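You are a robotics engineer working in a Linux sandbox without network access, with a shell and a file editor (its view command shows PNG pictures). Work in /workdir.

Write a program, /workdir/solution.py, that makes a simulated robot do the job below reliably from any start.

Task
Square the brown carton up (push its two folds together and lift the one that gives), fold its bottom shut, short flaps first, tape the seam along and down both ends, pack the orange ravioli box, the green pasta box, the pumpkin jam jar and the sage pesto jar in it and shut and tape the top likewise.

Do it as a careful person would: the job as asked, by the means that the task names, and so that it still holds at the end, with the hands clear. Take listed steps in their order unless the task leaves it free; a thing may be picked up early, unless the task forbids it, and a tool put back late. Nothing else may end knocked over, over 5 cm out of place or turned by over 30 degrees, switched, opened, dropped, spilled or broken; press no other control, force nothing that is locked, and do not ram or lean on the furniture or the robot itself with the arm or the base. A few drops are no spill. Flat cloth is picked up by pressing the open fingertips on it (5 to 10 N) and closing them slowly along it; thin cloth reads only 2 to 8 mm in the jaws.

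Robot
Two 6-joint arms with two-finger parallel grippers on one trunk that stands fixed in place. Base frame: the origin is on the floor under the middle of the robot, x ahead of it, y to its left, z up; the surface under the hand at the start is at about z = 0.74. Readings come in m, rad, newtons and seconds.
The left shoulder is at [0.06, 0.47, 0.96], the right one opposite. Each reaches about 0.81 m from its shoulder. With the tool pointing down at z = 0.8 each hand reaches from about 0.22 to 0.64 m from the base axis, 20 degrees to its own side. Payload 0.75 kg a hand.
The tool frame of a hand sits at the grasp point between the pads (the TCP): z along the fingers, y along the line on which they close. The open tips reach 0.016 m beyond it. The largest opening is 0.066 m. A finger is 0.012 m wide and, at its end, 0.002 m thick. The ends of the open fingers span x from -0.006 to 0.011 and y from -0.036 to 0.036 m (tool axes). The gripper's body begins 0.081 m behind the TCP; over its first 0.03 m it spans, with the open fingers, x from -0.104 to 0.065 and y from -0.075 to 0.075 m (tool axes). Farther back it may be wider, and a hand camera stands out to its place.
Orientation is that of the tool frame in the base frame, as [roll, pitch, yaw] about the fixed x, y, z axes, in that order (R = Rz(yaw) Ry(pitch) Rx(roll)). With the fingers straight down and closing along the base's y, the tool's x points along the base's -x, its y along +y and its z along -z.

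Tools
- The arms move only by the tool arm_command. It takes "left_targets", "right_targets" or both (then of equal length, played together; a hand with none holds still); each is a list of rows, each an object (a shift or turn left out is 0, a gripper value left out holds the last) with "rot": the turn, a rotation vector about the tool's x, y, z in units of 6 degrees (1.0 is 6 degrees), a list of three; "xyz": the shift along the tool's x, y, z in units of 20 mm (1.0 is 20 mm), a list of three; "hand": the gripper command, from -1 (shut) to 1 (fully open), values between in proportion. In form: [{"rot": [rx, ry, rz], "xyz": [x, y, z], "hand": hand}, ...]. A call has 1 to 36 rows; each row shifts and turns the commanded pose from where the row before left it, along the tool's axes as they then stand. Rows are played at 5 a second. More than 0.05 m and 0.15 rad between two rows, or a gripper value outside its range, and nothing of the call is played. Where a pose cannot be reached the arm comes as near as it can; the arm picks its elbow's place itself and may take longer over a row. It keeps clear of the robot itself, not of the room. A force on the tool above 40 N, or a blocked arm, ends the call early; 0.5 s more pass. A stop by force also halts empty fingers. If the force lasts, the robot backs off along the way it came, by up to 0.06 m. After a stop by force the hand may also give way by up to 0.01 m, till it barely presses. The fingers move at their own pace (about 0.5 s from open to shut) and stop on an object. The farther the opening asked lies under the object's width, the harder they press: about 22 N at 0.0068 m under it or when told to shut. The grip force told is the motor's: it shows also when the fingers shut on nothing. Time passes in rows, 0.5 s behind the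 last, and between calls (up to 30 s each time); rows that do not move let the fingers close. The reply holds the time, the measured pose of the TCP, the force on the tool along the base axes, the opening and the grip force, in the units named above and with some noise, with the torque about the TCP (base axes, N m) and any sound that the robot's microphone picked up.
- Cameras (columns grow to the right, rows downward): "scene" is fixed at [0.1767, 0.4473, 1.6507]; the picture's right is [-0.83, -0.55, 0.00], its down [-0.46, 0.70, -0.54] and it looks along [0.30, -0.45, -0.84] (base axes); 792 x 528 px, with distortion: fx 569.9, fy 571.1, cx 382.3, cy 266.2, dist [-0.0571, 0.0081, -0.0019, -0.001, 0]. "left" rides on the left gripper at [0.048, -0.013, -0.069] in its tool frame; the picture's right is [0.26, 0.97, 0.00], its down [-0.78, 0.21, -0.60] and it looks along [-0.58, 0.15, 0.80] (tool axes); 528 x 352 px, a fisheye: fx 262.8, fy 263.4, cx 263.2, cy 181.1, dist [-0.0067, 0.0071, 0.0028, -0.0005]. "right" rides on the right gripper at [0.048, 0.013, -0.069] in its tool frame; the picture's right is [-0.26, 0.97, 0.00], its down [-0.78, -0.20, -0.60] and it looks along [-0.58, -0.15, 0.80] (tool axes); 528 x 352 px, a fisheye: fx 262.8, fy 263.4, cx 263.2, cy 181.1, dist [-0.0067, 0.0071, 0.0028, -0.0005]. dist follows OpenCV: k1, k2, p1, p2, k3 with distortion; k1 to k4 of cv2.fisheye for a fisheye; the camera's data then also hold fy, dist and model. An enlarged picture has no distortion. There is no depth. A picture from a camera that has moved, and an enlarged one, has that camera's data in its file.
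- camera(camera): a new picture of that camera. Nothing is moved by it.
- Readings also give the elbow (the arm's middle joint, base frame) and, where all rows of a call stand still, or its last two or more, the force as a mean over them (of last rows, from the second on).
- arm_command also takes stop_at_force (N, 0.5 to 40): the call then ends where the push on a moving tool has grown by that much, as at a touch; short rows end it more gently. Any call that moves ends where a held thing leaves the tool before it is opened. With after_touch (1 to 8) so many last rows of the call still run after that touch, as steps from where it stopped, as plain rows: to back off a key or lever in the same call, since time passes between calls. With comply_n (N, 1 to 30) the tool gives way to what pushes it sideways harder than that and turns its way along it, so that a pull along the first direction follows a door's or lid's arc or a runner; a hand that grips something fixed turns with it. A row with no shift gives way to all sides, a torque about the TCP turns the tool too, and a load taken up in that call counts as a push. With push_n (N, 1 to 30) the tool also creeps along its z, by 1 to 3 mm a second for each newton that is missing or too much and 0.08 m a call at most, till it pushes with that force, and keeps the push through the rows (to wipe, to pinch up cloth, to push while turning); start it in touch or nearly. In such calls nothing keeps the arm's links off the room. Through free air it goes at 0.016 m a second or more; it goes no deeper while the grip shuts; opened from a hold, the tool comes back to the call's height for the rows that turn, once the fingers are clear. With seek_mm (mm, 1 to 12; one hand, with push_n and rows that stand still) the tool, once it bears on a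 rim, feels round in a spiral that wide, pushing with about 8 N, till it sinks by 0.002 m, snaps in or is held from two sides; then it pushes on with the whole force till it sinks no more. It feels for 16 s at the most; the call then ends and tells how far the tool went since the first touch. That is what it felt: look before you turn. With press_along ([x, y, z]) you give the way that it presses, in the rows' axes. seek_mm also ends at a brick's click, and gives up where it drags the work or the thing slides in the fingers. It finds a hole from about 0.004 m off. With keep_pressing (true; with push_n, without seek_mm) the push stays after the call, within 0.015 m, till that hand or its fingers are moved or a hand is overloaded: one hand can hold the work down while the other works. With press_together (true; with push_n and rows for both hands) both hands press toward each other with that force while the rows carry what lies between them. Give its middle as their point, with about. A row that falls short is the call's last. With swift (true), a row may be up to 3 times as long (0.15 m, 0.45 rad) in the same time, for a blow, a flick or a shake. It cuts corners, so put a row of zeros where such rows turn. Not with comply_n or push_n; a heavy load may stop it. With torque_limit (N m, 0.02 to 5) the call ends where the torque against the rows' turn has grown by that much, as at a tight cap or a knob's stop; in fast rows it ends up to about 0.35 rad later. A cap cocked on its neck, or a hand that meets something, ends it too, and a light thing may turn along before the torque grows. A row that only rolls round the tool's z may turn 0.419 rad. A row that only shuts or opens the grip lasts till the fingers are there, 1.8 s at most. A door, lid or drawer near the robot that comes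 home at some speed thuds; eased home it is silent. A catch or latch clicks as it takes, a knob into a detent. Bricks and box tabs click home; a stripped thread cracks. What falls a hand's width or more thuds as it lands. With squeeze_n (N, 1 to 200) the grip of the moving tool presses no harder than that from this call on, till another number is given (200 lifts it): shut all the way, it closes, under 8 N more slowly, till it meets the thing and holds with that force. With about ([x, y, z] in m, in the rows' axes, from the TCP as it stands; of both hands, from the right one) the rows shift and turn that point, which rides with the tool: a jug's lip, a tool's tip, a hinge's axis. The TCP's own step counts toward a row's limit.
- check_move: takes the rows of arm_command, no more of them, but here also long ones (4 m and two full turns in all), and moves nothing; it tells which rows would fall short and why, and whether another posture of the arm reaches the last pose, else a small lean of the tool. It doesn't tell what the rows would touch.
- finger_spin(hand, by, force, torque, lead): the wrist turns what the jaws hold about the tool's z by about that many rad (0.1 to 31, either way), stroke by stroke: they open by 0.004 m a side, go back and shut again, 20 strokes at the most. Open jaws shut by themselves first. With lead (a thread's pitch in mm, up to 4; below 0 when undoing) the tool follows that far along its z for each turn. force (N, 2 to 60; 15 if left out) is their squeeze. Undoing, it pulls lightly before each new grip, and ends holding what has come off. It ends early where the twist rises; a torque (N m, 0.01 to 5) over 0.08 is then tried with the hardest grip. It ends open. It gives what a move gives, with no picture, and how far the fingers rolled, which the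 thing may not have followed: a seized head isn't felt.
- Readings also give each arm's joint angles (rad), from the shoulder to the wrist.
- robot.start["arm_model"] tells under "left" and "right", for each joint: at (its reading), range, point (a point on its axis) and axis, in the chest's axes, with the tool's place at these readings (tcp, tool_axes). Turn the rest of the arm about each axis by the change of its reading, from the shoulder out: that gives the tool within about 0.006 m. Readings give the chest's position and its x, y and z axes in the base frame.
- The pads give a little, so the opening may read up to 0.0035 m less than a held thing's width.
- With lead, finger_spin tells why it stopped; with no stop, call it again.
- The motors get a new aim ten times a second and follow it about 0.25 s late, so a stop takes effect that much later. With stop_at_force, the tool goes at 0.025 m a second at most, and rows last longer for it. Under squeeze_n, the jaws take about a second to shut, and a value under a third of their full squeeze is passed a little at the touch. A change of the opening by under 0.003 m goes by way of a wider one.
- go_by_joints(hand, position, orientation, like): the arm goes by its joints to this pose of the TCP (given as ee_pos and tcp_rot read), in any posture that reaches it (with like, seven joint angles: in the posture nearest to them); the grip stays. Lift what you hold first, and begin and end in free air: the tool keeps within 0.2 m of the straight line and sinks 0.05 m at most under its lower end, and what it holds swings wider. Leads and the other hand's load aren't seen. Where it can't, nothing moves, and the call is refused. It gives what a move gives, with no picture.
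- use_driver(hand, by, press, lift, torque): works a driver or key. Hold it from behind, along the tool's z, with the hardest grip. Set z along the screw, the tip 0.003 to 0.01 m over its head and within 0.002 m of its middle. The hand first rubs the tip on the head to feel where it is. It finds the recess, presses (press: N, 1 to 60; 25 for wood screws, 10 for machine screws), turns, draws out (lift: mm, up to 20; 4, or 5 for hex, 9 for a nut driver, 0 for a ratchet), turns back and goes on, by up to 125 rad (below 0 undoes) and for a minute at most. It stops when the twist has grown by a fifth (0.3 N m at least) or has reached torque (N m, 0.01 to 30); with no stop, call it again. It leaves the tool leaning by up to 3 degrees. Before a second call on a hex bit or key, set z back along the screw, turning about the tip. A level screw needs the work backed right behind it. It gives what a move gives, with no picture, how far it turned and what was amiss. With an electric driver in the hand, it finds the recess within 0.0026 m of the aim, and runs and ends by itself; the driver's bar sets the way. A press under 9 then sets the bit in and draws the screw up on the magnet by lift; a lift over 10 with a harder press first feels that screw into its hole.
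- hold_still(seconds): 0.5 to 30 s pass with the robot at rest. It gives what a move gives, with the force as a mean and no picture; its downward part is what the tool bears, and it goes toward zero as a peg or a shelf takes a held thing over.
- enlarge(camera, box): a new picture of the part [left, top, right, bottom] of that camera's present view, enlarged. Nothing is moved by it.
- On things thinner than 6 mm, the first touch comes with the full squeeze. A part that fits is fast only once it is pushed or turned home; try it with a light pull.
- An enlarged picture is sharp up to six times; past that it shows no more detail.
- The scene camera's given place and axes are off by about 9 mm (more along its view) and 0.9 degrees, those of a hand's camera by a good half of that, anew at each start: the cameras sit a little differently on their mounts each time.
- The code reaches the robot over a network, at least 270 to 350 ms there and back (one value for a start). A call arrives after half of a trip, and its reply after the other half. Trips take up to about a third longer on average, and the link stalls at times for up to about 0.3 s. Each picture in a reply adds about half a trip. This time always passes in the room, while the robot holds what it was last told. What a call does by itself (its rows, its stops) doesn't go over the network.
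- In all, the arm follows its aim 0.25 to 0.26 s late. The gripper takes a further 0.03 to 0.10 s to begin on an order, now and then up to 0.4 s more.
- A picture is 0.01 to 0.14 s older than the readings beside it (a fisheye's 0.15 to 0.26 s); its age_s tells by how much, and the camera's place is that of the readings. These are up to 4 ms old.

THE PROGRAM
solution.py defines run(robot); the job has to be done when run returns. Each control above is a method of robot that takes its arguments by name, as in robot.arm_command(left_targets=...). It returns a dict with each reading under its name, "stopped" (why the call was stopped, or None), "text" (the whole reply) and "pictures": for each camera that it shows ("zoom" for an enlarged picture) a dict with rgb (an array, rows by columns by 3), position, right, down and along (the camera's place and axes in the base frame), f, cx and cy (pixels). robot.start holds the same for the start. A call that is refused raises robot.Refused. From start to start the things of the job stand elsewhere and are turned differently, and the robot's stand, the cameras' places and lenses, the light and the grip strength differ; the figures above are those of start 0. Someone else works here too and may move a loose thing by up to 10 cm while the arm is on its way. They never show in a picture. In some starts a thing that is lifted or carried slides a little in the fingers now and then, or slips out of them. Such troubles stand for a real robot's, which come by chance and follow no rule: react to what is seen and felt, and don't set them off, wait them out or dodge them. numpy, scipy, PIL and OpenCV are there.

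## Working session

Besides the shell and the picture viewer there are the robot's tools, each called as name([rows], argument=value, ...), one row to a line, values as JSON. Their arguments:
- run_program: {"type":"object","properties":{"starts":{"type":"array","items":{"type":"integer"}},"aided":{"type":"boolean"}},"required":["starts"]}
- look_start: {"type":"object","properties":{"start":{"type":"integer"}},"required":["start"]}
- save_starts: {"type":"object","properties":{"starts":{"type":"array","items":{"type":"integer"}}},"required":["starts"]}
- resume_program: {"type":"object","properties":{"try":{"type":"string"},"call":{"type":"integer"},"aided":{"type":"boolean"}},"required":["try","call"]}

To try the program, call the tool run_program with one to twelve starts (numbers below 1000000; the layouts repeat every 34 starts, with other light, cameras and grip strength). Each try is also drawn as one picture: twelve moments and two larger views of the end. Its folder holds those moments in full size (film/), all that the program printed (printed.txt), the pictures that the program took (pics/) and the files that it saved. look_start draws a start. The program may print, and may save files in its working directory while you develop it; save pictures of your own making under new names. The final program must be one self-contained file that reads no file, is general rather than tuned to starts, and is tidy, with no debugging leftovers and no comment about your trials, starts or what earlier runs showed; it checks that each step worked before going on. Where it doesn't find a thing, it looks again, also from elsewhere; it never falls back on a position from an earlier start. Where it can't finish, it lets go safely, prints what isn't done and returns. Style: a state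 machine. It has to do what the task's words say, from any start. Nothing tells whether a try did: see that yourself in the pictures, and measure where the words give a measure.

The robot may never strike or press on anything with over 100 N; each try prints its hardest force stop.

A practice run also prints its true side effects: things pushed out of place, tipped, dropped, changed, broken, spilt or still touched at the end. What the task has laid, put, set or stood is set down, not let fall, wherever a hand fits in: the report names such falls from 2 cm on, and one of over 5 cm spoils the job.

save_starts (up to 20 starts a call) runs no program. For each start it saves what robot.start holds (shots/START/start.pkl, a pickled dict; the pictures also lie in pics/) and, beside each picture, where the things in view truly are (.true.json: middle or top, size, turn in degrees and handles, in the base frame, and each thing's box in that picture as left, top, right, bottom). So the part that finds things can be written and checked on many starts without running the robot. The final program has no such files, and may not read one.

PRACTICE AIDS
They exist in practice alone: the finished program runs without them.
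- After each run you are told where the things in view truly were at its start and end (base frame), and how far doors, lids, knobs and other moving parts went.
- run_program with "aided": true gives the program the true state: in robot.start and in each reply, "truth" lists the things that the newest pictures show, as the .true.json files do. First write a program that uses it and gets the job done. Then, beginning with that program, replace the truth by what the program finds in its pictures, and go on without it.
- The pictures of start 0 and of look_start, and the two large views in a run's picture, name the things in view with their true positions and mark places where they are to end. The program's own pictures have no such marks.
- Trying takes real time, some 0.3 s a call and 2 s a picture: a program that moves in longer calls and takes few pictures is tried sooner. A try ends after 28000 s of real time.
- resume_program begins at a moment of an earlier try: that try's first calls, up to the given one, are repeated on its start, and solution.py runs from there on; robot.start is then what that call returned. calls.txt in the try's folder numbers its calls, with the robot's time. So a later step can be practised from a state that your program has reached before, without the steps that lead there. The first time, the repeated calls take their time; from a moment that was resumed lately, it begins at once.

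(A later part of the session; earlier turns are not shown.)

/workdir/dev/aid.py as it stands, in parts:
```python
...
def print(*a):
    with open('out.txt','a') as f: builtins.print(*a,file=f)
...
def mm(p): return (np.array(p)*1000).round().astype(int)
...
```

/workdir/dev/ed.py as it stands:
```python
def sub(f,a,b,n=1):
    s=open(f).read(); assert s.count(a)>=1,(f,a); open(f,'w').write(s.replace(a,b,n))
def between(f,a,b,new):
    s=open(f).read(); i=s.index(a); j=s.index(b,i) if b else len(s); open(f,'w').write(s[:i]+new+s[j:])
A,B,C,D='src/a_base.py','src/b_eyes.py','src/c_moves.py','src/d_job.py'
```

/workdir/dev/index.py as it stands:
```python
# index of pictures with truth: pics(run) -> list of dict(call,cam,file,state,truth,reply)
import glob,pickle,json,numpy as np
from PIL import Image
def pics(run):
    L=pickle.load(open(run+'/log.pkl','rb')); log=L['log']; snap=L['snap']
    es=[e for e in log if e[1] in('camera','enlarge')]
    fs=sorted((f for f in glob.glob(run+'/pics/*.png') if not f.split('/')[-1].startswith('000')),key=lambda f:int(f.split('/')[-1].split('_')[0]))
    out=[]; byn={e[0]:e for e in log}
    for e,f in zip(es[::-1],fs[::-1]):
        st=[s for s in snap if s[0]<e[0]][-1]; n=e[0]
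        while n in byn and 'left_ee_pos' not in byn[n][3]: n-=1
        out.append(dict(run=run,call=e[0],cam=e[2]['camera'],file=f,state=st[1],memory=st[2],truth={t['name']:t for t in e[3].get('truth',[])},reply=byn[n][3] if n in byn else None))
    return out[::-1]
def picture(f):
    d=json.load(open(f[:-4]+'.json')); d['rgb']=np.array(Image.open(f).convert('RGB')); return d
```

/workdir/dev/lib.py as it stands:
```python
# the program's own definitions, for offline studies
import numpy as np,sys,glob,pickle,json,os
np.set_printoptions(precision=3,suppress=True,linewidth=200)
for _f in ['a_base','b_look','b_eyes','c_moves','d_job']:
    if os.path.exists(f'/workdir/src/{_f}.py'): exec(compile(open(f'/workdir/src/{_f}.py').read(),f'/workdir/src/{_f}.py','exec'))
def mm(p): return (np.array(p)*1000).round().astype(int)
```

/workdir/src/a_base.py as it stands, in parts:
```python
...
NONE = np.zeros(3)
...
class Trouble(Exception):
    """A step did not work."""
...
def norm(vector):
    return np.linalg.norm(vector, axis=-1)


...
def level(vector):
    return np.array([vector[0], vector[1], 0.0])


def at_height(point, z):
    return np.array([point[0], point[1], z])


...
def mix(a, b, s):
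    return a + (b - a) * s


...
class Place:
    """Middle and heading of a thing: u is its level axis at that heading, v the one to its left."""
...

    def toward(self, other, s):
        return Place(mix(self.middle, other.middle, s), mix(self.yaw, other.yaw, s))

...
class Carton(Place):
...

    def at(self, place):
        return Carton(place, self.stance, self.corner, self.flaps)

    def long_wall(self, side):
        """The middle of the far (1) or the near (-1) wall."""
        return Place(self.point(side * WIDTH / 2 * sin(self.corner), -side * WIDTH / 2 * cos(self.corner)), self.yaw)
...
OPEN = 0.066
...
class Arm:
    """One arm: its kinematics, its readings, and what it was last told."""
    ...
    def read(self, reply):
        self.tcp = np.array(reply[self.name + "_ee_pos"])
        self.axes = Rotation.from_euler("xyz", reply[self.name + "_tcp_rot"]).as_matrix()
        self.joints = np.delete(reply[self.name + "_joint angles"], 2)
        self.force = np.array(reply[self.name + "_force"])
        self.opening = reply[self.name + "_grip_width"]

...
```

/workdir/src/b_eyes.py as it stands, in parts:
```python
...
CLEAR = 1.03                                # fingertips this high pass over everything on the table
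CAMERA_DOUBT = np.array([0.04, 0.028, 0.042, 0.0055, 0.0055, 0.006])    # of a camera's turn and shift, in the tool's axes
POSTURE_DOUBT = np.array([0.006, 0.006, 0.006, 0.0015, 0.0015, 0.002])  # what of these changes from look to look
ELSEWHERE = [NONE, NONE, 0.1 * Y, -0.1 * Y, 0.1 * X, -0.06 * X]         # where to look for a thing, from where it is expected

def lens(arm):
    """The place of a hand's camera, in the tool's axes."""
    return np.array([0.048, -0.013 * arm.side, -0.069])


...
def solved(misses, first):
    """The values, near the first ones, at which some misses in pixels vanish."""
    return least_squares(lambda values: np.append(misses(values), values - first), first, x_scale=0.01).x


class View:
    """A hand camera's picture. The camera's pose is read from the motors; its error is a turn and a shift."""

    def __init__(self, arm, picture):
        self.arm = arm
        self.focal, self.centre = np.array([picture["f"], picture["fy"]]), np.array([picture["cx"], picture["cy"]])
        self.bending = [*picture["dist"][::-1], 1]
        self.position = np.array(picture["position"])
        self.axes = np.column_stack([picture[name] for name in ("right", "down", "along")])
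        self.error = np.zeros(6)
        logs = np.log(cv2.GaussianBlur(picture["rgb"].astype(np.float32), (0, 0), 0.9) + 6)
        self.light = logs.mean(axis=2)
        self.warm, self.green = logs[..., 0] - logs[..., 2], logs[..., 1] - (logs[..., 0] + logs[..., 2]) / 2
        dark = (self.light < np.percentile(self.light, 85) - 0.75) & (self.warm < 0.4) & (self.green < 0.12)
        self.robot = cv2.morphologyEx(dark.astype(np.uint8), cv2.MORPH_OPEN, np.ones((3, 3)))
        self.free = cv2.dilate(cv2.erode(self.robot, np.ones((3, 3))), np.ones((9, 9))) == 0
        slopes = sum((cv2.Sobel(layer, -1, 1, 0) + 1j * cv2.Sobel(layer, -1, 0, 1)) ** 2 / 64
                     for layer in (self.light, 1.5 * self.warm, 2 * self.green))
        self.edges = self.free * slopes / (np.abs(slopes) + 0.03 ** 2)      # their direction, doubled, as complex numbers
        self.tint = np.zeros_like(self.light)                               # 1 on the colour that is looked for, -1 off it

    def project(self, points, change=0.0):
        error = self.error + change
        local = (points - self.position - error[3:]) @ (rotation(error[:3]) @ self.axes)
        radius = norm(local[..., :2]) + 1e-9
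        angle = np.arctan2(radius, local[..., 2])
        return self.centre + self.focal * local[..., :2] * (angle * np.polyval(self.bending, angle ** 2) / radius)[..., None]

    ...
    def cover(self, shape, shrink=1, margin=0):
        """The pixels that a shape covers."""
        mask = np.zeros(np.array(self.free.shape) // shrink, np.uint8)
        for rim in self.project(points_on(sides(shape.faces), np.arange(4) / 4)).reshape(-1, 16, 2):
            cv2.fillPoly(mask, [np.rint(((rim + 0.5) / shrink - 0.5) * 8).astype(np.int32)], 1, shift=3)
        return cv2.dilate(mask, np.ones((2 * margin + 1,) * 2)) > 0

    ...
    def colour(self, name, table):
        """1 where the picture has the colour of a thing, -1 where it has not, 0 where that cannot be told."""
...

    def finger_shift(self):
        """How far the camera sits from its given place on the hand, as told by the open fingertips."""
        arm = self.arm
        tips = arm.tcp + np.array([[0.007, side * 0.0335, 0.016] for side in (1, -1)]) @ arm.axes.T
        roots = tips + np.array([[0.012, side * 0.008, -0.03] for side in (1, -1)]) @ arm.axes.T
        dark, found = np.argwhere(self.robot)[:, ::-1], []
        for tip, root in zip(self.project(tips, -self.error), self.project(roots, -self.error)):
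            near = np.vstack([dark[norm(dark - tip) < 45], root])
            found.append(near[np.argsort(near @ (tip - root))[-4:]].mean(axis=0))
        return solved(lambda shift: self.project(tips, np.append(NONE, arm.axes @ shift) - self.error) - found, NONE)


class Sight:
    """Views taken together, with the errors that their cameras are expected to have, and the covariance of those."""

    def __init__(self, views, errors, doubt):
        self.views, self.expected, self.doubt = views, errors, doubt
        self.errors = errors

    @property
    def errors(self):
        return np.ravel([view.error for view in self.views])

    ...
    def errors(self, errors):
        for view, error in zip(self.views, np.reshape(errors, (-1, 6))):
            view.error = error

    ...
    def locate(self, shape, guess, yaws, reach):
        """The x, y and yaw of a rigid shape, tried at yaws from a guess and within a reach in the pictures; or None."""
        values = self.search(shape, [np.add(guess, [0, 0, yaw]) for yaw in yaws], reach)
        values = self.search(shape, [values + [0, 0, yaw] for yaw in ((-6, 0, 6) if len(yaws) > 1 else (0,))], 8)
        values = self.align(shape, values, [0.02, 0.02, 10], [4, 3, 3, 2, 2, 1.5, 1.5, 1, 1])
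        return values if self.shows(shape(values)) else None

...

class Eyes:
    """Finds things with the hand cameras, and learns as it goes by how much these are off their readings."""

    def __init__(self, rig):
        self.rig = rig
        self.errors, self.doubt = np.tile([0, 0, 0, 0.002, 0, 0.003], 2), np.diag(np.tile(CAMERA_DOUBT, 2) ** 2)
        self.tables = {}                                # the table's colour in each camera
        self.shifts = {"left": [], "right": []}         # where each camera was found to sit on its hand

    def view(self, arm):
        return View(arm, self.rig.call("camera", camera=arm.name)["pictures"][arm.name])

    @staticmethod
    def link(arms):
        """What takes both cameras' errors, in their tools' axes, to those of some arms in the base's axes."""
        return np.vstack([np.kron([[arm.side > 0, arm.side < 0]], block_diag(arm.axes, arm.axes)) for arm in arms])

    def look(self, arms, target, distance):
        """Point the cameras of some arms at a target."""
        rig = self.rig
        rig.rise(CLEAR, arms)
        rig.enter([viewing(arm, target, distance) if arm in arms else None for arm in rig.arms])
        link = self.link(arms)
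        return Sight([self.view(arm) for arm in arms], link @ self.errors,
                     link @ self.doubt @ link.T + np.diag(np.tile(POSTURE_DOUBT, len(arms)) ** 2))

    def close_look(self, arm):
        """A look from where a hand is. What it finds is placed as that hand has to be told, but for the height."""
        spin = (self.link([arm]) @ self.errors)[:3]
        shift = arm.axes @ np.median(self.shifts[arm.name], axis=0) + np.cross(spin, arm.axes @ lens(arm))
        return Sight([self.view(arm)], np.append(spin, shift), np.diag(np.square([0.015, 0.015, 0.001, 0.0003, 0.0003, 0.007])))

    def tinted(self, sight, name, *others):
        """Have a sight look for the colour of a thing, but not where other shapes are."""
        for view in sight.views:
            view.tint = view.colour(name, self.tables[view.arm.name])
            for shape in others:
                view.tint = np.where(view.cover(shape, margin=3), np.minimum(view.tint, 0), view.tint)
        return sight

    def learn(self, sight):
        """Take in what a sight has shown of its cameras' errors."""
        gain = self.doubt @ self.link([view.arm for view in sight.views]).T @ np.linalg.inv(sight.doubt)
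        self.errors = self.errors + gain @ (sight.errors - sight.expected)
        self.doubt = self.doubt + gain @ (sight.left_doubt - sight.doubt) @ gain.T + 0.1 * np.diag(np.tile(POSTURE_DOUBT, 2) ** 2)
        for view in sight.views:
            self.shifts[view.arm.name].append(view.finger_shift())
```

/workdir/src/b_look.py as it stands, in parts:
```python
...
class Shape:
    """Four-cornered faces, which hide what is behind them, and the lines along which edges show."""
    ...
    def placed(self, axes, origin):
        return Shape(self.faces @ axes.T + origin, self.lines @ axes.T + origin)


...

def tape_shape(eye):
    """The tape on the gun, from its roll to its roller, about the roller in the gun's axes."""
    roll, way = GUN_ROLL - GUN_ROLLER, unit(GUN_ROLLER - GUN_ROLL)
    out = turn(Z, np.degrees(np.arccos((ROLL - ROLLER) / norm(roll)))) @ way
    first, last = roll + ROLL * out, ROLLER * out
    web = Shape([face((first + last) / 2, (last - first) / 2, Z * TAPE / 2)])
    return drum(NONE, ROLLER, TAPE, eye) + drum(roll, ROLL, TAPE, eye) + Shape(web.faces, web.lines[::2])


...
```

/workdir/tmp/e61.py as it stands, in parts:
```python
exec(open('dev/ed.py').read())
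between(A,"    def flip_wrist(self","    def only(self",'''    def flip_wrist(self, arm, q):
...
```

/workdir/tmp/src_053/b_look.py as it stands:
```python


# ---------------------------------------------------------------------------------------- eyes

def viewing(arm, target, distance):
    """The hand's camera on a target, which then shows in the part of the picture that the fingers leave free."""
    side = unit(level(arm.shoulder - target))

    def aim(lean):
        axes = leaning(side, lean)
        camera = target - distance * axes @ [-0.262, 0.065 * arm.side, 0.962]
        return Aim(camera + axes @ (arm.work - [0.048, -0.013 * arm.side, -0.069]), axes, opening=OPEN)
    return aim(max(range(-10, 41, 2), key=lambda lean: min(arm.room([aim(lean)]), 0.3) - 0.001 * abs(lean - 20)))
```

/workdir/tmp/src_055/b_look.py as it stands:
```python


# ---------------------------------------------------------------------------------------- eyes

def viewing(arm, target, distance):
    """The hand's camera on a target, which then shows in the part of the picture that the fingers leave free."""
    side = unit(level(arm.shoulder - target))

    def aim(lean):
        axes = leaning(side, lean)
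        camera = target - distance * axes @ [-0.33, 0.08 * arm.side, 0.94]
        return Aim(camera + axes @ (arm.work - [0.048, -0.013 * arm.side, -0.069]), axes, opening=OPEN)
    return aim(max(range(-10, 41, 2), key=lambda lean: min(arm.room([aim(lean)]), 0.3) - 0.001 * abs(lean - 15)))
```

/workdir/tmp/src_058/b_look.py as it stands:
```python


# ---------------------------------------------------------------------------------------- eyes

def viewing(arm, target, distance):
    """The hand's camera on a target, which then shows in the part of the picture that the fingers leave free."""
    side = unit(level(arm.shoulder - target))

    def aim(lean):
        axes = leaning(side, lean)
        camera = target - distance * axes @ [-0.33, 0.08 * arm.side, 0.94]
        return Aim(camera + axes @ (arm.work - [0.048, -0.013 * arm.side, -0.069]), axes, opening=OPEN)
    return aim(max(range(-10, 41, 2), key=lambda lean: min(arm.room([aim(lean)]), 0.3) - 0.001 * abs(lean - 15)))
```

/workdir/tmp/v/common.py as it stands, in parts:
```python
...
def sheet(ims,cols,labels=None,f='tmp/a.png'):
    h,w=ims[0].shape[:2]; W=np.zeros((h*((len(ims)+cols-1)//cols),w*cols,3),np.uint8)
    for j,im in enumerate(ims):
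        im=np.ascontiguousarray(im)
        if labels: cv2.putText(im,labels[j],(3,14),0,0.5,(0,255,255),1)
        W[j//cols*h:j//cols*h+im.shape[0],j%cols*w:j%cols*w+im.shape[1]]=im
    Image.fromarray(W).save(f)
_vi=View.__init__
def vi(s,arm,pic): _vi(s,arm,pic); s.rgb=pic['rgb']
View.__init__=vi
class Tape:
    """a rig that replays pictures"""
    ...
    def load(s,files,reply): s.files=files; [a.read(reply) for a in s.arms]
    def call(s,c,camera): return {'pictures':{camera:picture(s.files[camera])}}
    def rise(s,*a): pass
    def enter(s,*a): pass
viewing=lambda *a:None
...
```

View /workdir/tmp/a.png

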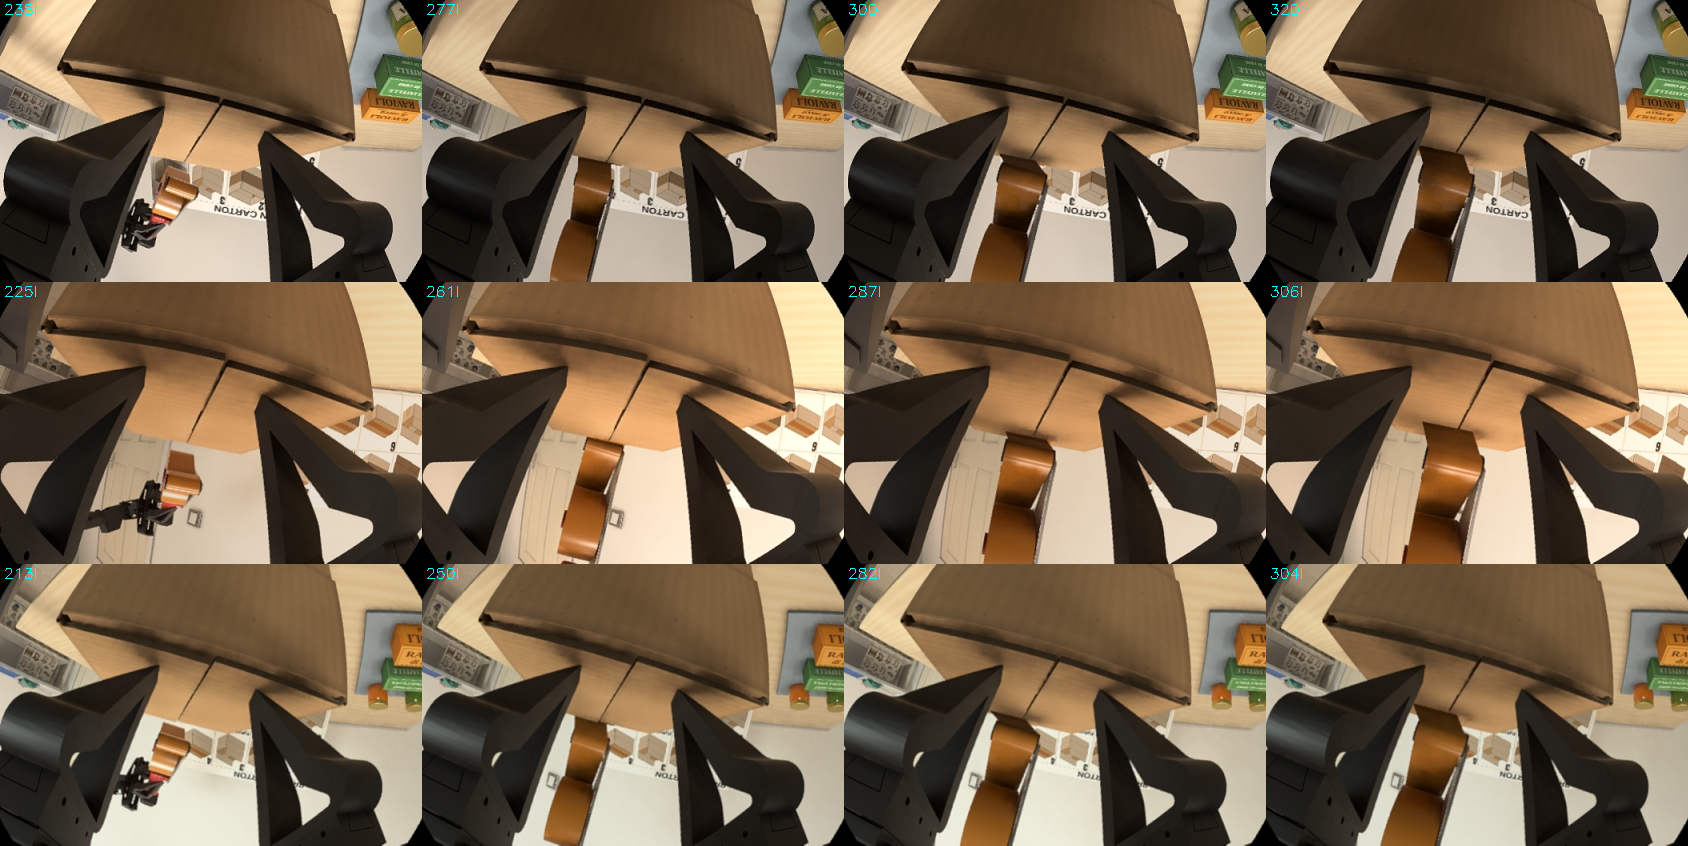

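```bash
cd /workdir; cat > tmp/v/f1.py <<'E'
exec(open('/workdir/tmp/v/common.py').read())
P=pickle.load(open('tmp/v/pics.pkl','rb'))
rig=Tape(); ims=[];lab=[]
for r in list(P)[:12]:
    for cam in('left','right'):
        out=[]
        for p in P[r]:
            if p['cam']==cam and p['reply'] and p['reply'][cam+'_grip_width']>0.064:
                rig.load({cam:p['file']},p['reply']); a=rig.left if cam=='left' else rig.right
                pic=picture(p['file']); v=View(a,pic); out.append(v.finger_shift())
                if len(out)==1: first=(v,a.axes.T@(v.position-a.tcp),pic['f'])
        out=np.array(out)*1000
        print(r,cam,len(out),'f %.0f'%first[2],mm(first[1]),'med',np.median(out,0).round(1),'mad',np.median(np.abs(out-np.median(out,0)),0).round(1),'first',out[0].round(1),out[1].round(1))
E
python3 tmp/v/f1.py
```

```text
054_start19 left 8 f 263 [ 49 -13 -69] med [ 0.  -1.6  8.9] mad [3.7 0.8 7.2] first [ 4.5 -0.  10. ] [-3.1 -2.7  0.8]
054_start19 right 8 f 263 [ 49  12 -69] med [12.7 -1.7 -2. ] mad [3.1 0.6 5.7] first [15.7 -1.7 -1.6] [ -5.1 -12.1  23.9]
055_start0 left 42 f 263 [ 47 -13 -70] med [-0.5 -1.1  3.2] mad [0.7 0.5 0.6] first [1.9 0.  4.8] [-0.  -2.4  3.5]
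055_start0 right 39 f 263 [ 48  13 -69] med [5.1 3.  0.3] mad [0.8 0.2 0.5] first [ 4.4  3.3 -0.4] [3.8 3.9 1. ]
055_start11 left 43 f 263 [ 48 -12 -69] med [11.7  5.3 -0.8] mad [1.  0.4 0.6] first [11.8  5.9 -0.8] [ 16.    7.5 -11. ]
055_start11 right 41 f 263 [ 48  13 -69] med [ 2.4 -1.4  2.2] mad [2.2 0.7 0.8] first [ 4.8 -0.7  4.2] [-2.6 -4.7 12.3]
055_start24 left 40 f 263 [ 48 -13 -70] med [ 0.4  1.9 -1.6] mad [0.7 0.7 0.5] first [ 0.2  2.6 -0.7] [-1.   0.8 -1.8]
055_start24 right 35 f 263 [ 50  13 -69] med [ 3.7  1.7 -6.1] mad [1.  0.3 0.6] first [ 1.1  1.7 -4.7] [ 3.7  3.5 -4.2]
060_start0 left 13 f 263 [ 47 -13 -69] med [-0.1 -1.3  3.3] mad [0.7 0.2 0.3] first [ 1.6 -0.2  4.2] [-0.4 -1.8  3.3]
060_start0 right 17 f 263 [ 48  13 -69] med [ 5.5  3.2 -0.1] mad [1.  0.4 0.6] first [4.8 3.  0. ] [3.5 4.  1.2]
060_start1 left 14 f 263 [ 47 -13 -69] med [14.7 -2.7 -6.2] mad [0.7 0.2 1. ] first [14.7 -2.6 -5.6] [  6.8  -4.4 -12. ]
060_start1 right 18 f 263 [ 49  13 -69] med [ 8.1  4.5 -4.3] mad [1.6 0.5 0.9] first [ 8.1  4.3 -4.3] [ 13.3   1.5 -14. ]
060_start14 left 13 f 263 [ 48 -13 -69] med [-1.6  5.4  4.7] mad [2.2 0.4 0.6] first [-3.8  8.4 13.1] [-5.1  2.4 11. ]
060_start14 right 17 f 263 [ 50  13 -69] med [2.8 0.7 1. ] mad [0.7 0.4 0.7] first [-2.1  1.   2.6] [2.9 1.  0.3]
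060_start23 left 11 f 263 [ 49 -13 -69] med [-1.   0.   1.9] mad [2.1 0.4 0.4] first [-2.1  0.8  1.9] [-8.4  1.1 -8.5]
060_start23 right 15 f 263 [ 49  13 -69] med [ 1.2 -1.   0.9] mad [0.3 1.1 0.6] first [-1.4 -2.4  1. ] [ 19.6  -6.9 -27.2]
060_start27 left 12 f 263 [ 46 -12 -67] med [ 15.8  -0.1 -10.9] mad [1.2 0.2 0.5] first [ 17.2   0.8 -10.9] [ 16.4   0.3 -11.9]
060_start27 right 16 f 263 [ 50  12 -68] med [ 7.1 -0.2  3.5] mad [1.5 0.3 0.5] first [ 3.7 -0.2  3.5] [ 5.  -0.1  5.1]
060_start3 left 16 f 263 [ 47 -13 -69] med [-2.4 -0.1  5.7] mad [0.9 0.2 2.1] first [-2.7 -0.  14.9] [-6.3 -2.  12.6]
060_start3 right 20 f 263 [ 49  12 -69] med [ 0.6  1.  13.6] mad [1.4 0.6 1.9] first [-1.2  0.6 16.8] [-12.7  -6.5  33. ]
060_start5 left 13 f 263 [ 49 -13 -70] med [-2.1  0.3 10. ] mad [1.2 0.5 7.5] first [-13.8  -6.3  31.4] [-1.9  0.8 17.5]
060_start5 right 17 f 263 [ 49  12 -69] med [-2.   3.7  1.6] mad [0.5 1.3 1.6] first [-1.8  4.6  0.8] [-7.5 10.  29.8]
060_start9 left 12 f 263 [ 48 -12 -69] med [10.5  0.9 -5.4] mad [0.9 0.2 0.3] first [ 8.7  2.7 -2.4] [12.1 -1.2 -5.2]
060_start9 right 14 f 263 [ 49  13 -69] med [ 0.6 -1.7 10. ] mad [0.6 0.2 0.6] first [-1.1 -1.8 10.8] [-0.8 -0.8 11.4]
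```

```bash
cd /workdir; cat > tmp/v/f2.py <<'E'
exec(open('/workdir/tmp/v/common.py').read())
rows=[]
for f in sorted(glob.glob('tmp/v/eyes_0[56]*.pkl')):
    h=pickle.load(open(f,'rb'))[-1]
    for k,cam in enumerate(('left','right')):
        e=h[1][6*k:6*k+6]; s=np.median(h[4][cam],0); L=np.array([0.048,-0.013*(1-2*k),-0.069])
        print(f[11:-4],cam,'spin',np.degrees(e[:3]).round(1),'shift',mm(e[3:]),'fing',mm(s),'sd',mm(np.sqrt(np.diag(h[2]))[6*k+3:6*k+6]))
        rows.append([*e,*s,1-2*k])
R=np.array(rows)
for k in range(3):
    A=np.column_stack([R[:,6+k],R[:,(k+1)%3],R[:,(k+2)%3],np.ones(len(R))]); c=np.linalg.lstsq(A,R[:,3+k],rcond=None)[0]; print(k,c,'res',mm(np.std(R[:,3+k]-A@c)),'of',mm(np.std(R[:,3+k])))
print(mm(R[:,6:9].mean(0)), np.cov(R[:,6:9].T*1000))
E
python3 tmp/v/f2.py
```

```text
054_start19 left spin [ 1.9 -1.  -0.5] shift [-1  0  2] fing [ 0 -2 10] sd [4 5 2]
054_start19 right spin [ 3.9 -1.7 -2.3] shift [ 4 -4  1] fing [13 -2 -4] sd [4 4 2]
055_start0 left spin [-1.4  1.4 -0.1] shift [2 0 6] fing [-1 -1  3] sd [4 5 2]
055_start0 right spin [-3.4  1.3  1.2] shift [1 1 0] fing [5 3 0] sd [4 4 2]
055_start11 left spin [ 0.4 -0.2  1.4] shift [ 4  3 -1] fing [12  5 -1] sd [4 5 2]
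055_start11 right spin [ 0.2  0.6 -2.1] shift [ 5 -2  0] fing [ 3 -1  2] sd [4 4 2]
055_start24 left spin [-0.1  2.7 -0.7] shift [4 2 4] fing [ 0  2 -1] sd [4 5 2]
055_start24 right spin [-0.4  0.7  0.2] shift [ 3  1 -6] fing [ 3  2 -6] sd [4 4 2]
060_start0 left spin [-1.2  1.5 -0.4] shift [ 1 -1  6] fing [ 0 -1  3] sd [4 5 2]
060_start0 right spin [-3.2  1.5  0.7] shift [1 1 2] fing [6 3 0] sd [4 4 2]
060_start1 left spin [ 1.3 -0.8  2.2] shift [ 5  2 -3] fing [15 -3 -6] sd [4 5 2]
060_start1 right spin [-3.4  0.4 -3.2] shift [ 4 -1 -5] fing [ 8  5 -4] sd [4 5 2]
060_start14 left spin [ 0.9 -1.5  1.3] shift [ 2 -3  1] fing [-2  6  5] sd [4 5 2]
060_start14 right spin [-2.9  2.9  4.7] shift [ 0 -1  3] fing [3 1 1] sd [4 4 2]
060_start23 left spin [-1.1 -1.9  0.5] shift [-3 -6  6] fing [-1  0  2] sd [4 5 2]
060_start23 right spin [-0.2  1.7  2.9] shift [-2  2  7] fing [ 1 -1  1] sd [4 4 2]
060_start27 left spin [ 3.  -2.1 -1.2] shift [ 4  1 -3] fing [ 15   0 -11] sd [4 5 2]
060_start27 right spin [-1.   0.9  0.9] shift [ 5 -3  7] fing [8 0 3] sd [4 5 2]
060_start3 left spin [-2.1 -1.2 -2.2] shift [-3 -3  3] fing [-2  0  5] sd [4 5 2]
060_start3 right spin [1.9 0.  1.6] shift [-1  6 14] fing [ 1  1 13] sd [4 4 2]
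060_start5 left spin [-1.4  1.8  1.9] shift [1 0 3] fing [-2  0  7] sd [4 5 2]
060_start5 right spin [-3.6  0.4 -0.3] shift [ 3  2 -3] fing [-2  4  1] sd [4 4 2]
060_start9 left spin [-1.7 -1.5  1.9] shift [ 0 -3 -2] fing [11  1 -6] sd [4 5 2]
060_start9 right spin [ 1.6 -0.4  3.5] shift [-1 -2 12] fing [ 1 -2 10] sd [4 5 2]
0 [ 0.318  0.048 -0.029  0.   ] res 2 of 3
1 [ 0.311  0.016  0.013 -0.001] res 2 of 3
2 [0.634 0.038 0.045 0.002] res 3 of 5
[4 1 1] [[ 31.817  -0.203 -22.857]
 [ -0.203   5.539  -1.693]
 [-22.857  -1.693  32.082]]
```

```bash
cd /workdir; cat > tmp/e.py <<'E'
exec(open('dev/ed.py').read())
between(B,'    def finger_shift(self):','class Sight:','''    def finger_shift(self, fingers):
        """How far the camera sits from its given place on the hand, as told by a mask of the open fingers."""
        arm = self.arm
        tips = arm.tcp + np.array([[0.004, side * 0.0335, 0.014] for side in (1, -1)]) @ arm.axes.T
        roots = tips + np.array([[0.012, side * 0.008, -0.03] for side in (1, -1)]) @ arm.axes.T
        dark, found = np.argwhere(fingers)[:, ::-1], []
        for tip, root in zip(self.project(tips), self.project(roots)):
            near = np.vstack([dark[norm(dark - tip) < 45], root])
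            found.append(near[np.argsort(near @ (tip - root))[-4:]].mean(axis=0))
        return solved(lambda shift: self.project(tips, np.append(NONE, arm.axes @ shift)) - found, NONE)


''')
sub(B,"0.0055, 0.0055, 0.006])","0.004, 0.004, 0.004])")
sub(B,"ELSEWHERE = [NONE, NONE, 0.1 * Y, -0.1 * Y, 0.1 * X, -0.06 * X]         #","ELSEWHERE = [NONE, 0.02 * X, 0.1 * Y, -0.1 * Y, 0.1 * X, -0.06 * X]     #")
between(B,'class Eyes:',None,'''class Eyes:
    """Finds things with the hand cameras, and learns as it goes by how much these are off their readings."""

    def __init__(self, rig):
        self.rig = rig
        self.errors, self.doubt = np.zeros(12), np.diag(np.tile(CAMERA_DOUBT, 2) ** 2)
        self.tables = {}                                # the table's colour in each camera
        self.fingers = {"left": [], "right": []}        # what was dark in each camera's first pictures
        self.mounts = {}                                # how far each camera sits from its given place on the hand
        for arm in rig.arms:
            self.view(arm, rig.robot.start)

    def view(self, arm, reply=None):
        view = View(arm, (reply or self.rig.call("camera", camera=arm.name))["pictures"][arm.name])
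        fingers = self.fingers[arm.name]
        if len(fingers) < 8 and arm.opening > OPEN - 0.002:
            fingers.append(view.robot)
            self.mounts[arm.name] = view.finger_shift(np.mean(fingers, axis=0) > 0.7)
        view.position += arm.axes @ self.mounts.get(arm.name, NONE)
        return view

    @staticmethod
    def link(arms):
        """What takes both cameras' errors, in their tools' axes, to those of some arms in the base's axes."""
        return np.vstack([np.kron([[arm.side > 0, arm.side < 0]], block_diag(arm.axes, arm.axes)) for arm in arms])

    def sight(self, arms, slack=1):
        link = self.link(arms)
        return Sight([self.view(arm) for arm in arms], link @ self.errors,
                     link @ self.doubt @ link.T + np.diag(np.tile(slack * POSTURE_DOUBT, len(arms)) ** 2))

    def look(self, arms, target, distance):
        """Point the cameras of some arms at a target."""
        rig = self.rig
        rig.rise(CLEAR, arms)
        rig.enter([viewing(arm, target, distance) if arm in arms else None for arm in rig.arms])
        return self.sight(arms)

    def close_look(self, arm):
        """A look from where a hand is. What it finds is placed as that hand has to be told, but for the height."""
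        spin = (self.link([arm]) @ self.errors)[:3]
        return Sight([self.view(arm)], np.append(spin, np.cross(spin, arm.axes @ lens(arm))),
                     np.diag(np.square([0.015, 0.015, 0.001, 0.0003, 0.0003, 0.006])))

    def tinted(self, sight, name, *others):
        """Have a sight look for the colour of a thing, but not where other shapes are."""
        sight.errors = sight.expected
        for view in sight.views:
            view.tint = view.colour(name, self.tables[view.arm.name])
            for shape in others:
                view.tint = np.where(view.cover(shape, margin=3), np.minimum(view.tint, 0), view.tint)
        return sight

    def learn(self, sight):
        """Take in what a sight has shown of its cameras' errors."""
        gain = self.doubt @ self.link([view.arm for view in sight.views]).T @ np.linalg.inv(sight.doubt)
        self.errors = self.errors + gain @ (sight.errors - sight.expected)
        self.doubt = self.doubt + gain @ (sight.left_doubt - sight.doubt) @ gain.T + 0.1 * np.diag(np.tile(POSTURE_DOUBT, 2) ** 2)

    def find(self, what, arms, guess, distance, locate):
        """Look for a thing with locate(sight, guess), also from elsewhere, and once more if it shows off to a side."""
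        for aside in ELSEWHERE:
            aim = guess.at(Place(guess.middle + aside, guess.yaw))
            for again in (False, True):
                sight = self.look(arms, aim.middle, distance)
                found = locate(sight, aim)
                if found is None:
                    break
                if again or norm(level(found.middle - aim.middle)) < 0.06:
                    return found, sight
                aim = found
        raise Trouble(f"the {what} is not to be seen")
''')
sub(A,"""    def toward(self, other, s):
        return Place(mix(self.middle""","""    def at(self, place):
        return Place(at_height(place.middle, self.middle[2]), place.yaw)

    def toward(self, other, s):
        return Place(mix(self.middle""")
E
python3 tmp/e.py
cat > tmp/v/f3.py <<'E'
exec(open('/workdir/tmp/v/common.py').read())
P=pickle.load(open('tmp/v/pics.pkl','rb'))
def start(r):
    L=pickle.load(open(f'shots/{r.split("start")[1]}/start.pkl','rb')); return L
for r in list(P)[:12]:
    rig=Tape(); s=start(r); rig.load({},s); rig.robot=type('R',(),{'start':s}); E=Eyes(rig); H={c:[E.mounts[c]] for c in E.mounts}
    for p in P[r][:24]:
        if p['reply']:
            rig.load({p['cam']:p['file']},p['reply']); n=len(E.fingers[p['cam']]); E.view(getattr(rig,p['cam']))
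            if len(E.fingers[p['cam']])>n: H[p['cam']].append(E.mounts[p['cam']])
    for c in H: print(r,c,*[mm(h) for h in H[c][:5]],mm(H[c][-1]))
E
python3 tmp/v/f3.py
```

```text
054_start19 left [  3 -13   7] [-4 -3 21] [-5 -4 20] [-7 -3 21] [-12  -5  34] [-3 -3 21]
054_start19 right [-18  -2  40] [-18  -2  40] [-18  -2  40] [ -5 -11  26] [-18  -2  40] [ -5 -11  26]
055_start0 left [-4  0  4] [-3  1  4] [-5 -2  3] [-4 -1  2] [-4 -1  3] [-3 -1  2]
055_start0 right [1 3 0] [ 0  3 -1] [1 4 0] [ 0  3 -1] [ 1  3 -1] [ 2  3 -1]
055_start11 left [ 6  5 -3] [ 5  6 -1] [-1  2  6] [ 6  6 -3] [ 5  5 -1] [ 6  5 -2]
055_start11 right [-5 -3  6] [-6 -3  6] [-7 -4 11] [-6 -3  6] [-5 -3  6] [-2 -2  3]
055_start24 left [-5  2 -2] [-4  3 -1] [-6  2 -2] [-5  3 -3] [-4  2 -2] [-4  1 -2]
055_start24 right [-1  2 -6] [-2  2 -6] [-2  3 -6] [-2  1 -6] [-1  1 -6] [-1  1 -6]
060_start0 left [-4  0  4] [-3  0  4] [-5 -1  3] [-5 -1  2] [-4 -1  3] [-4 -1  3]
060_start0 right [1 3 0] [ 1  3 -1] [1 4 0] [ 0  3 -1] [ 0  3 -1] [ 0  3 -1]
060_start1 left [ 8 -2 -9] [10 -2 -8] [ 9 -3 -8] [10 -2 -8] [10 -2 -7] [10 -3 -7]
060_start1 right [ 3  4 -4] [ 1  3 -4] [ 3  4 -4] [ 2  4 -4] [ 1  4 -5] [ 2  4 -4]
060_start14 left [-2  2  8] [-8  7 14] [-10   5  14] [-8  5 13] [-8  5 13] [-6  4  6]
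060_start14 right [-3  0  0] [-6  1  1] [-4  1  1] [-3  0  0] [-3  0  0] [-1  0 -1]
060_start23 left [-7  0  0] [-7  1  1] [-8 -1  0] [-8  0  1] [-8  1  1] [-7  1  1]
060_start23 right [-3 -1  0] [-5 -2  0] [-4  0  0] [-4 -1  1] [-5 -2  0] [-4 -1 -1]
060_start27 left [ 10   1 -11] [ 10   1 -11] [ 10   0 -11] [ 12   0 -12] [ 10   0 -12] [  9   0 -12]
060_start27 right [ 0 -1  4] [-1  0  2] [2 0 4] [ 2 -1  4] [1 0 3] [ 2 -1  2]
060_start3 left [-6  0 -2] [-6  0 13] [-9 -2 13] [-8 -1 13] [-9 -1 17] [-8 -1 13]
060_start3 right [-18  -2  40] [-18  -2  40] [-18  -2  40] [-18  -3  40] [-18  -2  40] [-3  0 15]
060_start5 left [-12   2  22] [-12  -3  37] [-6 -1 28] [-1  1 23] [-12  -4  35] [-6 -3 22]
060_start5 right [-16   9  27] [-16   9  27] [-9  8 31] [-16   9  27] [-16   8  29] [-5  3  0]
060_start9 left [ 6  2 -7] [ 5  3 -4] [ 4  0 -5] [ 5  1 -6] [ 4  1 -7] [ 4  1 -7]
060_start9 right [-4 -2  9] [-5 -2  9] [-4 -1  9] [-4 -2 10] [-5 -3 11] [-5 -2  9]
```

```bash
cd /workdir; cat > tmp/v/f4.py <<'E'
exec(open('/workdir/tmp/v/common.py').read())
ims=[];lab=[]
for n,c in[(19,'left'),(19,'right'),(3,'right'),(5,'left'),(5,'right'),(14,'left')]:
    s=pickle.load(open(f'shots/{n}/start.pkl','rb')); a=Arm(c); a.read(s); v=View(a,s['pictures'][c]); im=v.rgb.copy()
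    e=v.robot-cv2.erode(v.robot,np.ones((3,3))); im[e>0]=(0,255,0); ims.append(im); lab.append(f'{n}{c} p85 {np.percentile(v.light,85):.2f}')
    for x,y in[(150,140),(140,150),(365,175),(375,200)]: print(n,c,v.rgb[y,x],round(v.light[y,x],2),round(v.warm[y,x],2),round(v.green[y,x],2),end=' | ')
    print()
sheet(ims,3,lab)
E
python3 tmp/v/f4.py
```

```text
19 left [33 29 23] 3.5 0.31 0.03 | 19 left [30 25 19] 3.42 0.36 0.02 | 19 left [31 24 18] 3.4 0.46 0.01 | 19 left [2 1 1] 2.09 0.2 -0.02 | 
19 right [177 129  80] 4.85 0.76 0.08 | 19 right [177 130  80] 4.86 0.75 0.08 | 19 right [140 114  85] 4.7 0.5 0.05 | 19 right [201 168 127] 5.05 0.46 0.05 | 
3 right [255 226 142] 5.33 0.57 0.16 | 3 right [254 227 142] 5.34 0.56 0.17 | 3 right [255 255 217] 5.51 0.16 0.08 | 3 right [255 255 216] 5.51 0.17 0.08 | 
5 left [33 26 19] 3.47 0.44 0.03 | 5 left [34 26 20] 3.45 0.43 0.0 | 5 left [39 32 23] 3.6 0.44 0.04 | 5 left [39 32 23] 3.6 0.43 0.04 | 
5 right [180 128  77] 4.85 0.8 0.08 | 5 right [186 133  79] 4.88 0.81 0.08 | 5 right [39 36 31] 3.73 0.2 0.02 | 5 right [50 46 39] 3.92 0.21 0.03 | 
14 left [65 52 42] 4.07 0.39 -0.01 | 14 left [62 49 40] 4.02 0.39 -0.01 | 14 left [51 41 32] 3.83 0.4 0.01 | 14 left [49 39 31] 3.82 0.4 -0.0 | 
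```

View /workdir/tmp/a.png

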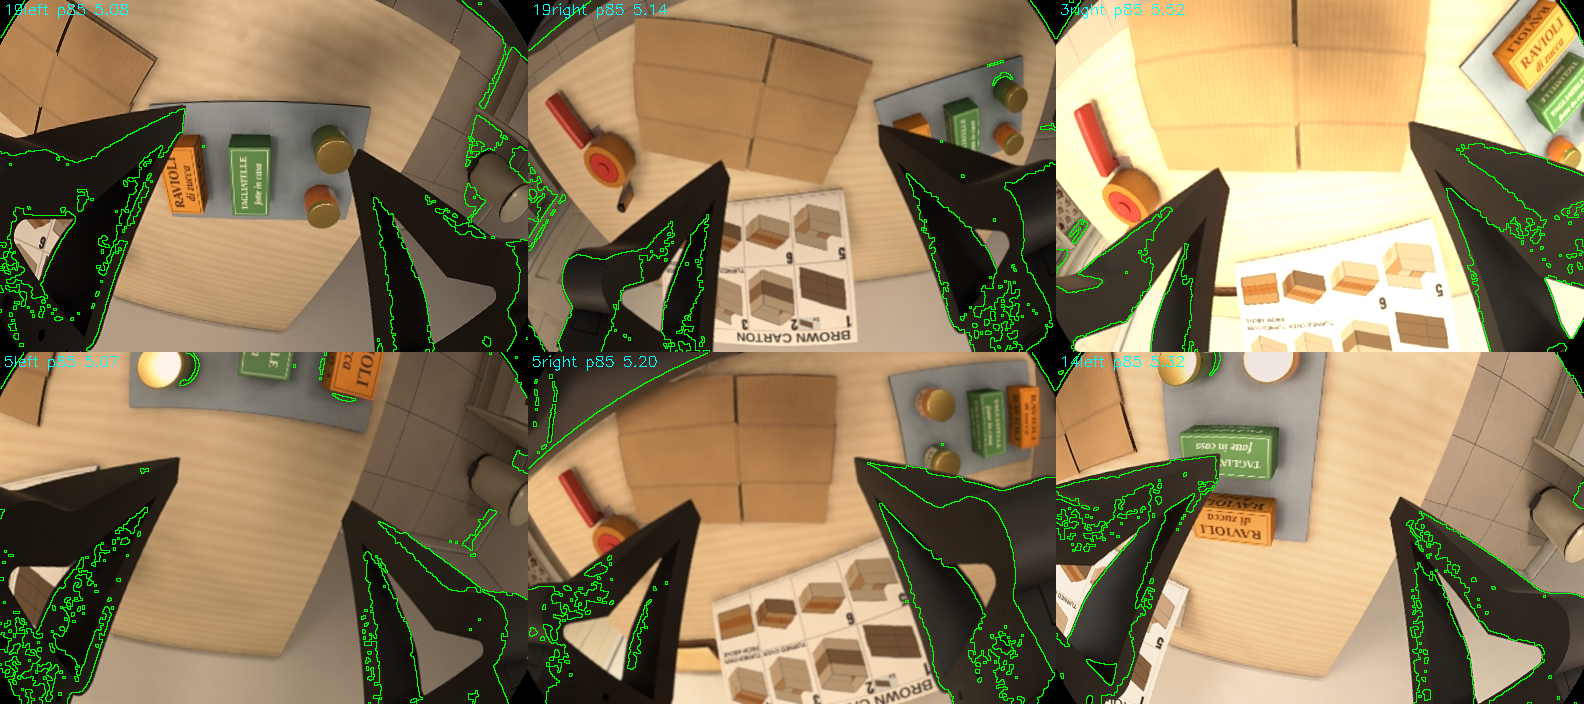

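```bash
cd /workdir; cat > tmp/e.py <<'E'
exec(open('dev/ed.py').read())
L='src/b_look.py'
sub(L,"def tape_shape(eye):",'''def finger_shape(opening):
    """The fingers, in the tool's axes."""
    faces = []
    for side in (1, -1):
        end, root = (np.array([[x * half, side * (opening / 2 + y), z] for x, y in ((1, 0), (1, thick), (-1, thick), (-1, 0))])
                     for half, thick, z in ((0.006, 0.003, 0.016), (0.028, 0.03, -0.062)))
        faces += [[end[k], end[k - 1], root[k - 1], root[k]] for k in range(4)]
    return Shape(faces)


def tape_shape(eye):''')
sub(B,'''        dark = (self.light < np.percentile(self.light, 85) - 0.75) & (self.warm < 0.4) & (self.green < 0.12)
        self.robot = cv2.morphologyEx(dark.astype(np.uint8), cv2.MORPH_OPEN, np.ones((3, 3)))
        self.free = cv2.dilate(cv2.erode(self.robot, np.ones((3, 3))), np.ones((9, 9))) == 0
''','''        dark = (self.light < np.percentile(self.light, 85) - 0.75) & (self.warm < 0.4) & (self.green < 0.12)
        self.free = cv2.dilate(cv2.erode(dark.astype(np.uint8), np.ones((5, 5))), np.ones((11, 11))) == 0
        self.free &= ~self.cover(finger_shape(arm.opening).placed(arm.axes, arm.tcp), margin=4)
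''')
sub(B,"def __init__(self, arm, picture):","def __init__(self, arm, picture, mount=NONE):")
sub(B,'self.position = np.array(picture["position"])','self.position = picture["position"] + arm.axes @ mount')
sub(B,'''    def finger_shift(self, fingers):
        """How far the camera sits from its given place on the hand, as told by a mask of the open fingers."""''','''    def finger_shift(self, light):
        """How far the camera sits from its given place on the hand, as told by where the open fingers are dark."""''')
sub(B,"np.argwhere(fingers)[:, ::-1]","np.argwhere(light < np.percentile(light, 85) - 0.9)[:, ::-1]")
between(B,'        self.fingers = {"left"','    @staticmethod\n    def link','''        self.lights = {"left": [], "right": []}         # each camera's first pictures
        self.mounts = {"left": NONE, "right": NONE}     # how far each camera sits from its given place on the hand
        for arm in rig.arms:
            self.view(arm, rig.robot.start)

    def view(self, arm, reply=None):
        picture, lights = (reply or self.rig.call("camera", camera=arm.name))["pictures"][arm.name], self.lights[arm.name]
        if len(lights) < 4 and arm.opening > OPEN - 0.002:
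            view = View(arm, picture)
            lights.append(view.light)
            self.mounts[arm.name] = view.finger_shift(np.max(lights, axis=0))
        return View(arm, picture, self.mounts[arm.name])

''')
sub('tmp/v/common.py',"def vi(s,arm,pic): _vi(s,arm,pic); s.rgb=pic['rgb']","def vi(s,arm,pic,*a): _vi(s,arm,pic,*a); s.rgb=pic['rgb']")
sub('tmp/v/f3.py',"E.fingers","E.lights",9)
E
python3 tmp/e.py; python3 tmp/v/f3.py
cat > tmp/v/f4.py <<'E'
exec(open('/workdir/tmp/v/common.py').read())
ims=[];lab=[];M=[]
for n in range(34):
  for c in('left','right'):
    s=pickle.load(open(f'shots/{n}/start.pkl','rb')); a=Arm(c); a.read(s); v=View(a,s['pictures'][c]); m=v.finger_shift(v.light); M.append(m); v=View(a,s['pictures'][c],m); im=v.rgb.copy()
    if (n,c) in[(19,'left'),(19,'right'),(3,'right'),(5,'left'),(27,'left'),(14,'left')]:
        k=v.cover(finger_shape(a.opening).placed(a.axes,a.tcp),margin=4).astype(np.uint8)
        e=k-cv2.erode(k,np.ones((3,3))); im[e>0]=(0,255,0); ims.append(im); lab.append(f'{n}{c} {mm(m)}')
sheet(ims,3,lab); M=np.array(M); print(mm(np.median(M[::2],0)),mm(np.median(M[1::2],0)),mm(np.median(M@[0.78,0,0.6])),mm(np.sort(M@[0.78,0,0.6])),mm(np.sort(M@[-0.6,0,0.8])))
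E
python3 tmp/v/f4.py
```

```text
054_start19 left [ 33  -5 -62] [-5 -1 -3] [-7 -2 -3] [-5 -1 -3] [-5 -1 -3]
054_start19 right [ 6 -2 -9] [ 6 -2 -9] [  8  -1 -10] [ 8 -2 -9] [ 8 -2 -9]
055_start0 left [  2   4 -20] [-3  0  3] [-6 -2  2] [-5 -1  2] [-5 -1  2]
055_start0 right [ 1  3 -1] [ 1  3 -3] [ 1  4 -2] [ 0  3 -2] [ 0  3 -2]
055_start11 left [ 31 -10 -38] [ 5  6 -4] [ 4  5 -5] [ 4  5 -4] [ 4  5 -4]
055_start11 right [-2 -1 -1] [-2 -1 -1] [-2  0 -1] [-3 -1 -1] [-3 -1 -1]
055_start24 left [ 18 -13 -28] [-3  3 -2] [-5  1 -4] [-5  3 -3] [-5  3 -3]
055_start24 right [-1  2 -9] [-3  2 -8] [ 0  3 -8] [-2  1 -9] [-2  1 -9]
060_start0 left [  2   4 -20] [-4  0  2] [-6 -2  2] [-5 -1  2] [-5 -1  2]
060_start0 right [ 1  3 -1] [ 1  3 -2] [ 1  4 -2] [ 1  3 -3] [ 1  3 -3]
060_start1 left [ 25 -13 -29] [ 11  -2 -10] [  9  -3 -10] [ 11  -3 -10] [ 11  -3 -10]
060_start1 right [ 3  4 -6] [ 1  4 -6] [ 3  4 -6] [ 3  4 -7] [ 3  4 -7]
060_start14 left [ 13 -12 -37] [12  0 -9] [-7  4 -1] [-5  5  0] [-5  5  0]
060_start14 right [-1  1 -2] [-4  1 -2] [-2  2 -2] [-1  0 -2] [-1  0 -2]
060_start23 left [-6  0  0] [-6  0 -1] [-8 -1 -1] [-7  0  0] [-7  0  0]
060_start23 right [-4 -1 -1] [-6 -2 -2] [-6  0 -2] [-5 -1 -1] [-5 -1 -1]
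060_start27 left [ 18 -10 -39] [ 25  -5 -21] [ 11   0 -14] [ 10   0 -13] [ 10   0 -13]
060_start27 right [ 3 -1  1] [1 0 0] [2 0 1] [ 3 -1  2] [ 3 -1  2]
060_start3 left [-5  0 -3] [-3  1 -3] [-6 -1 -3] [-5  1 -3] [-5  1 -3]
060_start3 right [-1  1  9] [-3  1  9] [-1  2  9] [-1  1  9] [-1  1  9]
060_start5 left [-2  0 -4] [-2  1 -3] [-3  0 -4] [-3  1 -4] [-3  1 -4]
060_start5 right [  1   5 -15] [-3  7 -7] [-3  8 -7] [-3  6 -6] [-3  6 -6]
060_start9 left [ 17 -12 -40] [  6   1 -10] [  4  -1 -10] [  5   1 -10] [  5   1 -10]
060_start9 right [-4 -2  7] [-7 -1  8] [-4 -1  8] [-4 -2  8] [-4 -2  8]
[ 12  -2 -24] [ 0  1 -6] -3 [-21 -19 -15 -13 -13 -12 -12 -11 -11 -10 -10 -10 -10  -9  -9  -7  -7  -6  -6  -6  -5  -5  -5  -4  -4  -4  -4  -4  -4  -4  -4  -4  -4  -3  -3  -3  -3  -3  -3  -3  -2  -2  -2  -2  -2  -2  -2  -1  -1
  -1   0   0   0   0   0   0   0   1   1   2   2   2   3   3   3   4   5   5] [-73 -71 -70 -68 -63 -49 -45 -45 -44 -43 -43 -42 -38 -38 -38 -33 -28 -28 -22 -18 -17 -16 -14 -13 -12 -11 -11 -11  -9  -8  -7  -7  -6  -6  -6  -6  -5  -5  -5  -5  -5  -5  -4  -4  -2  -2  -2  -2  -2
  -1  -1  -1   0   0   0   2   2   3   3   4   4   6   6   7   8   8   8  18]
```

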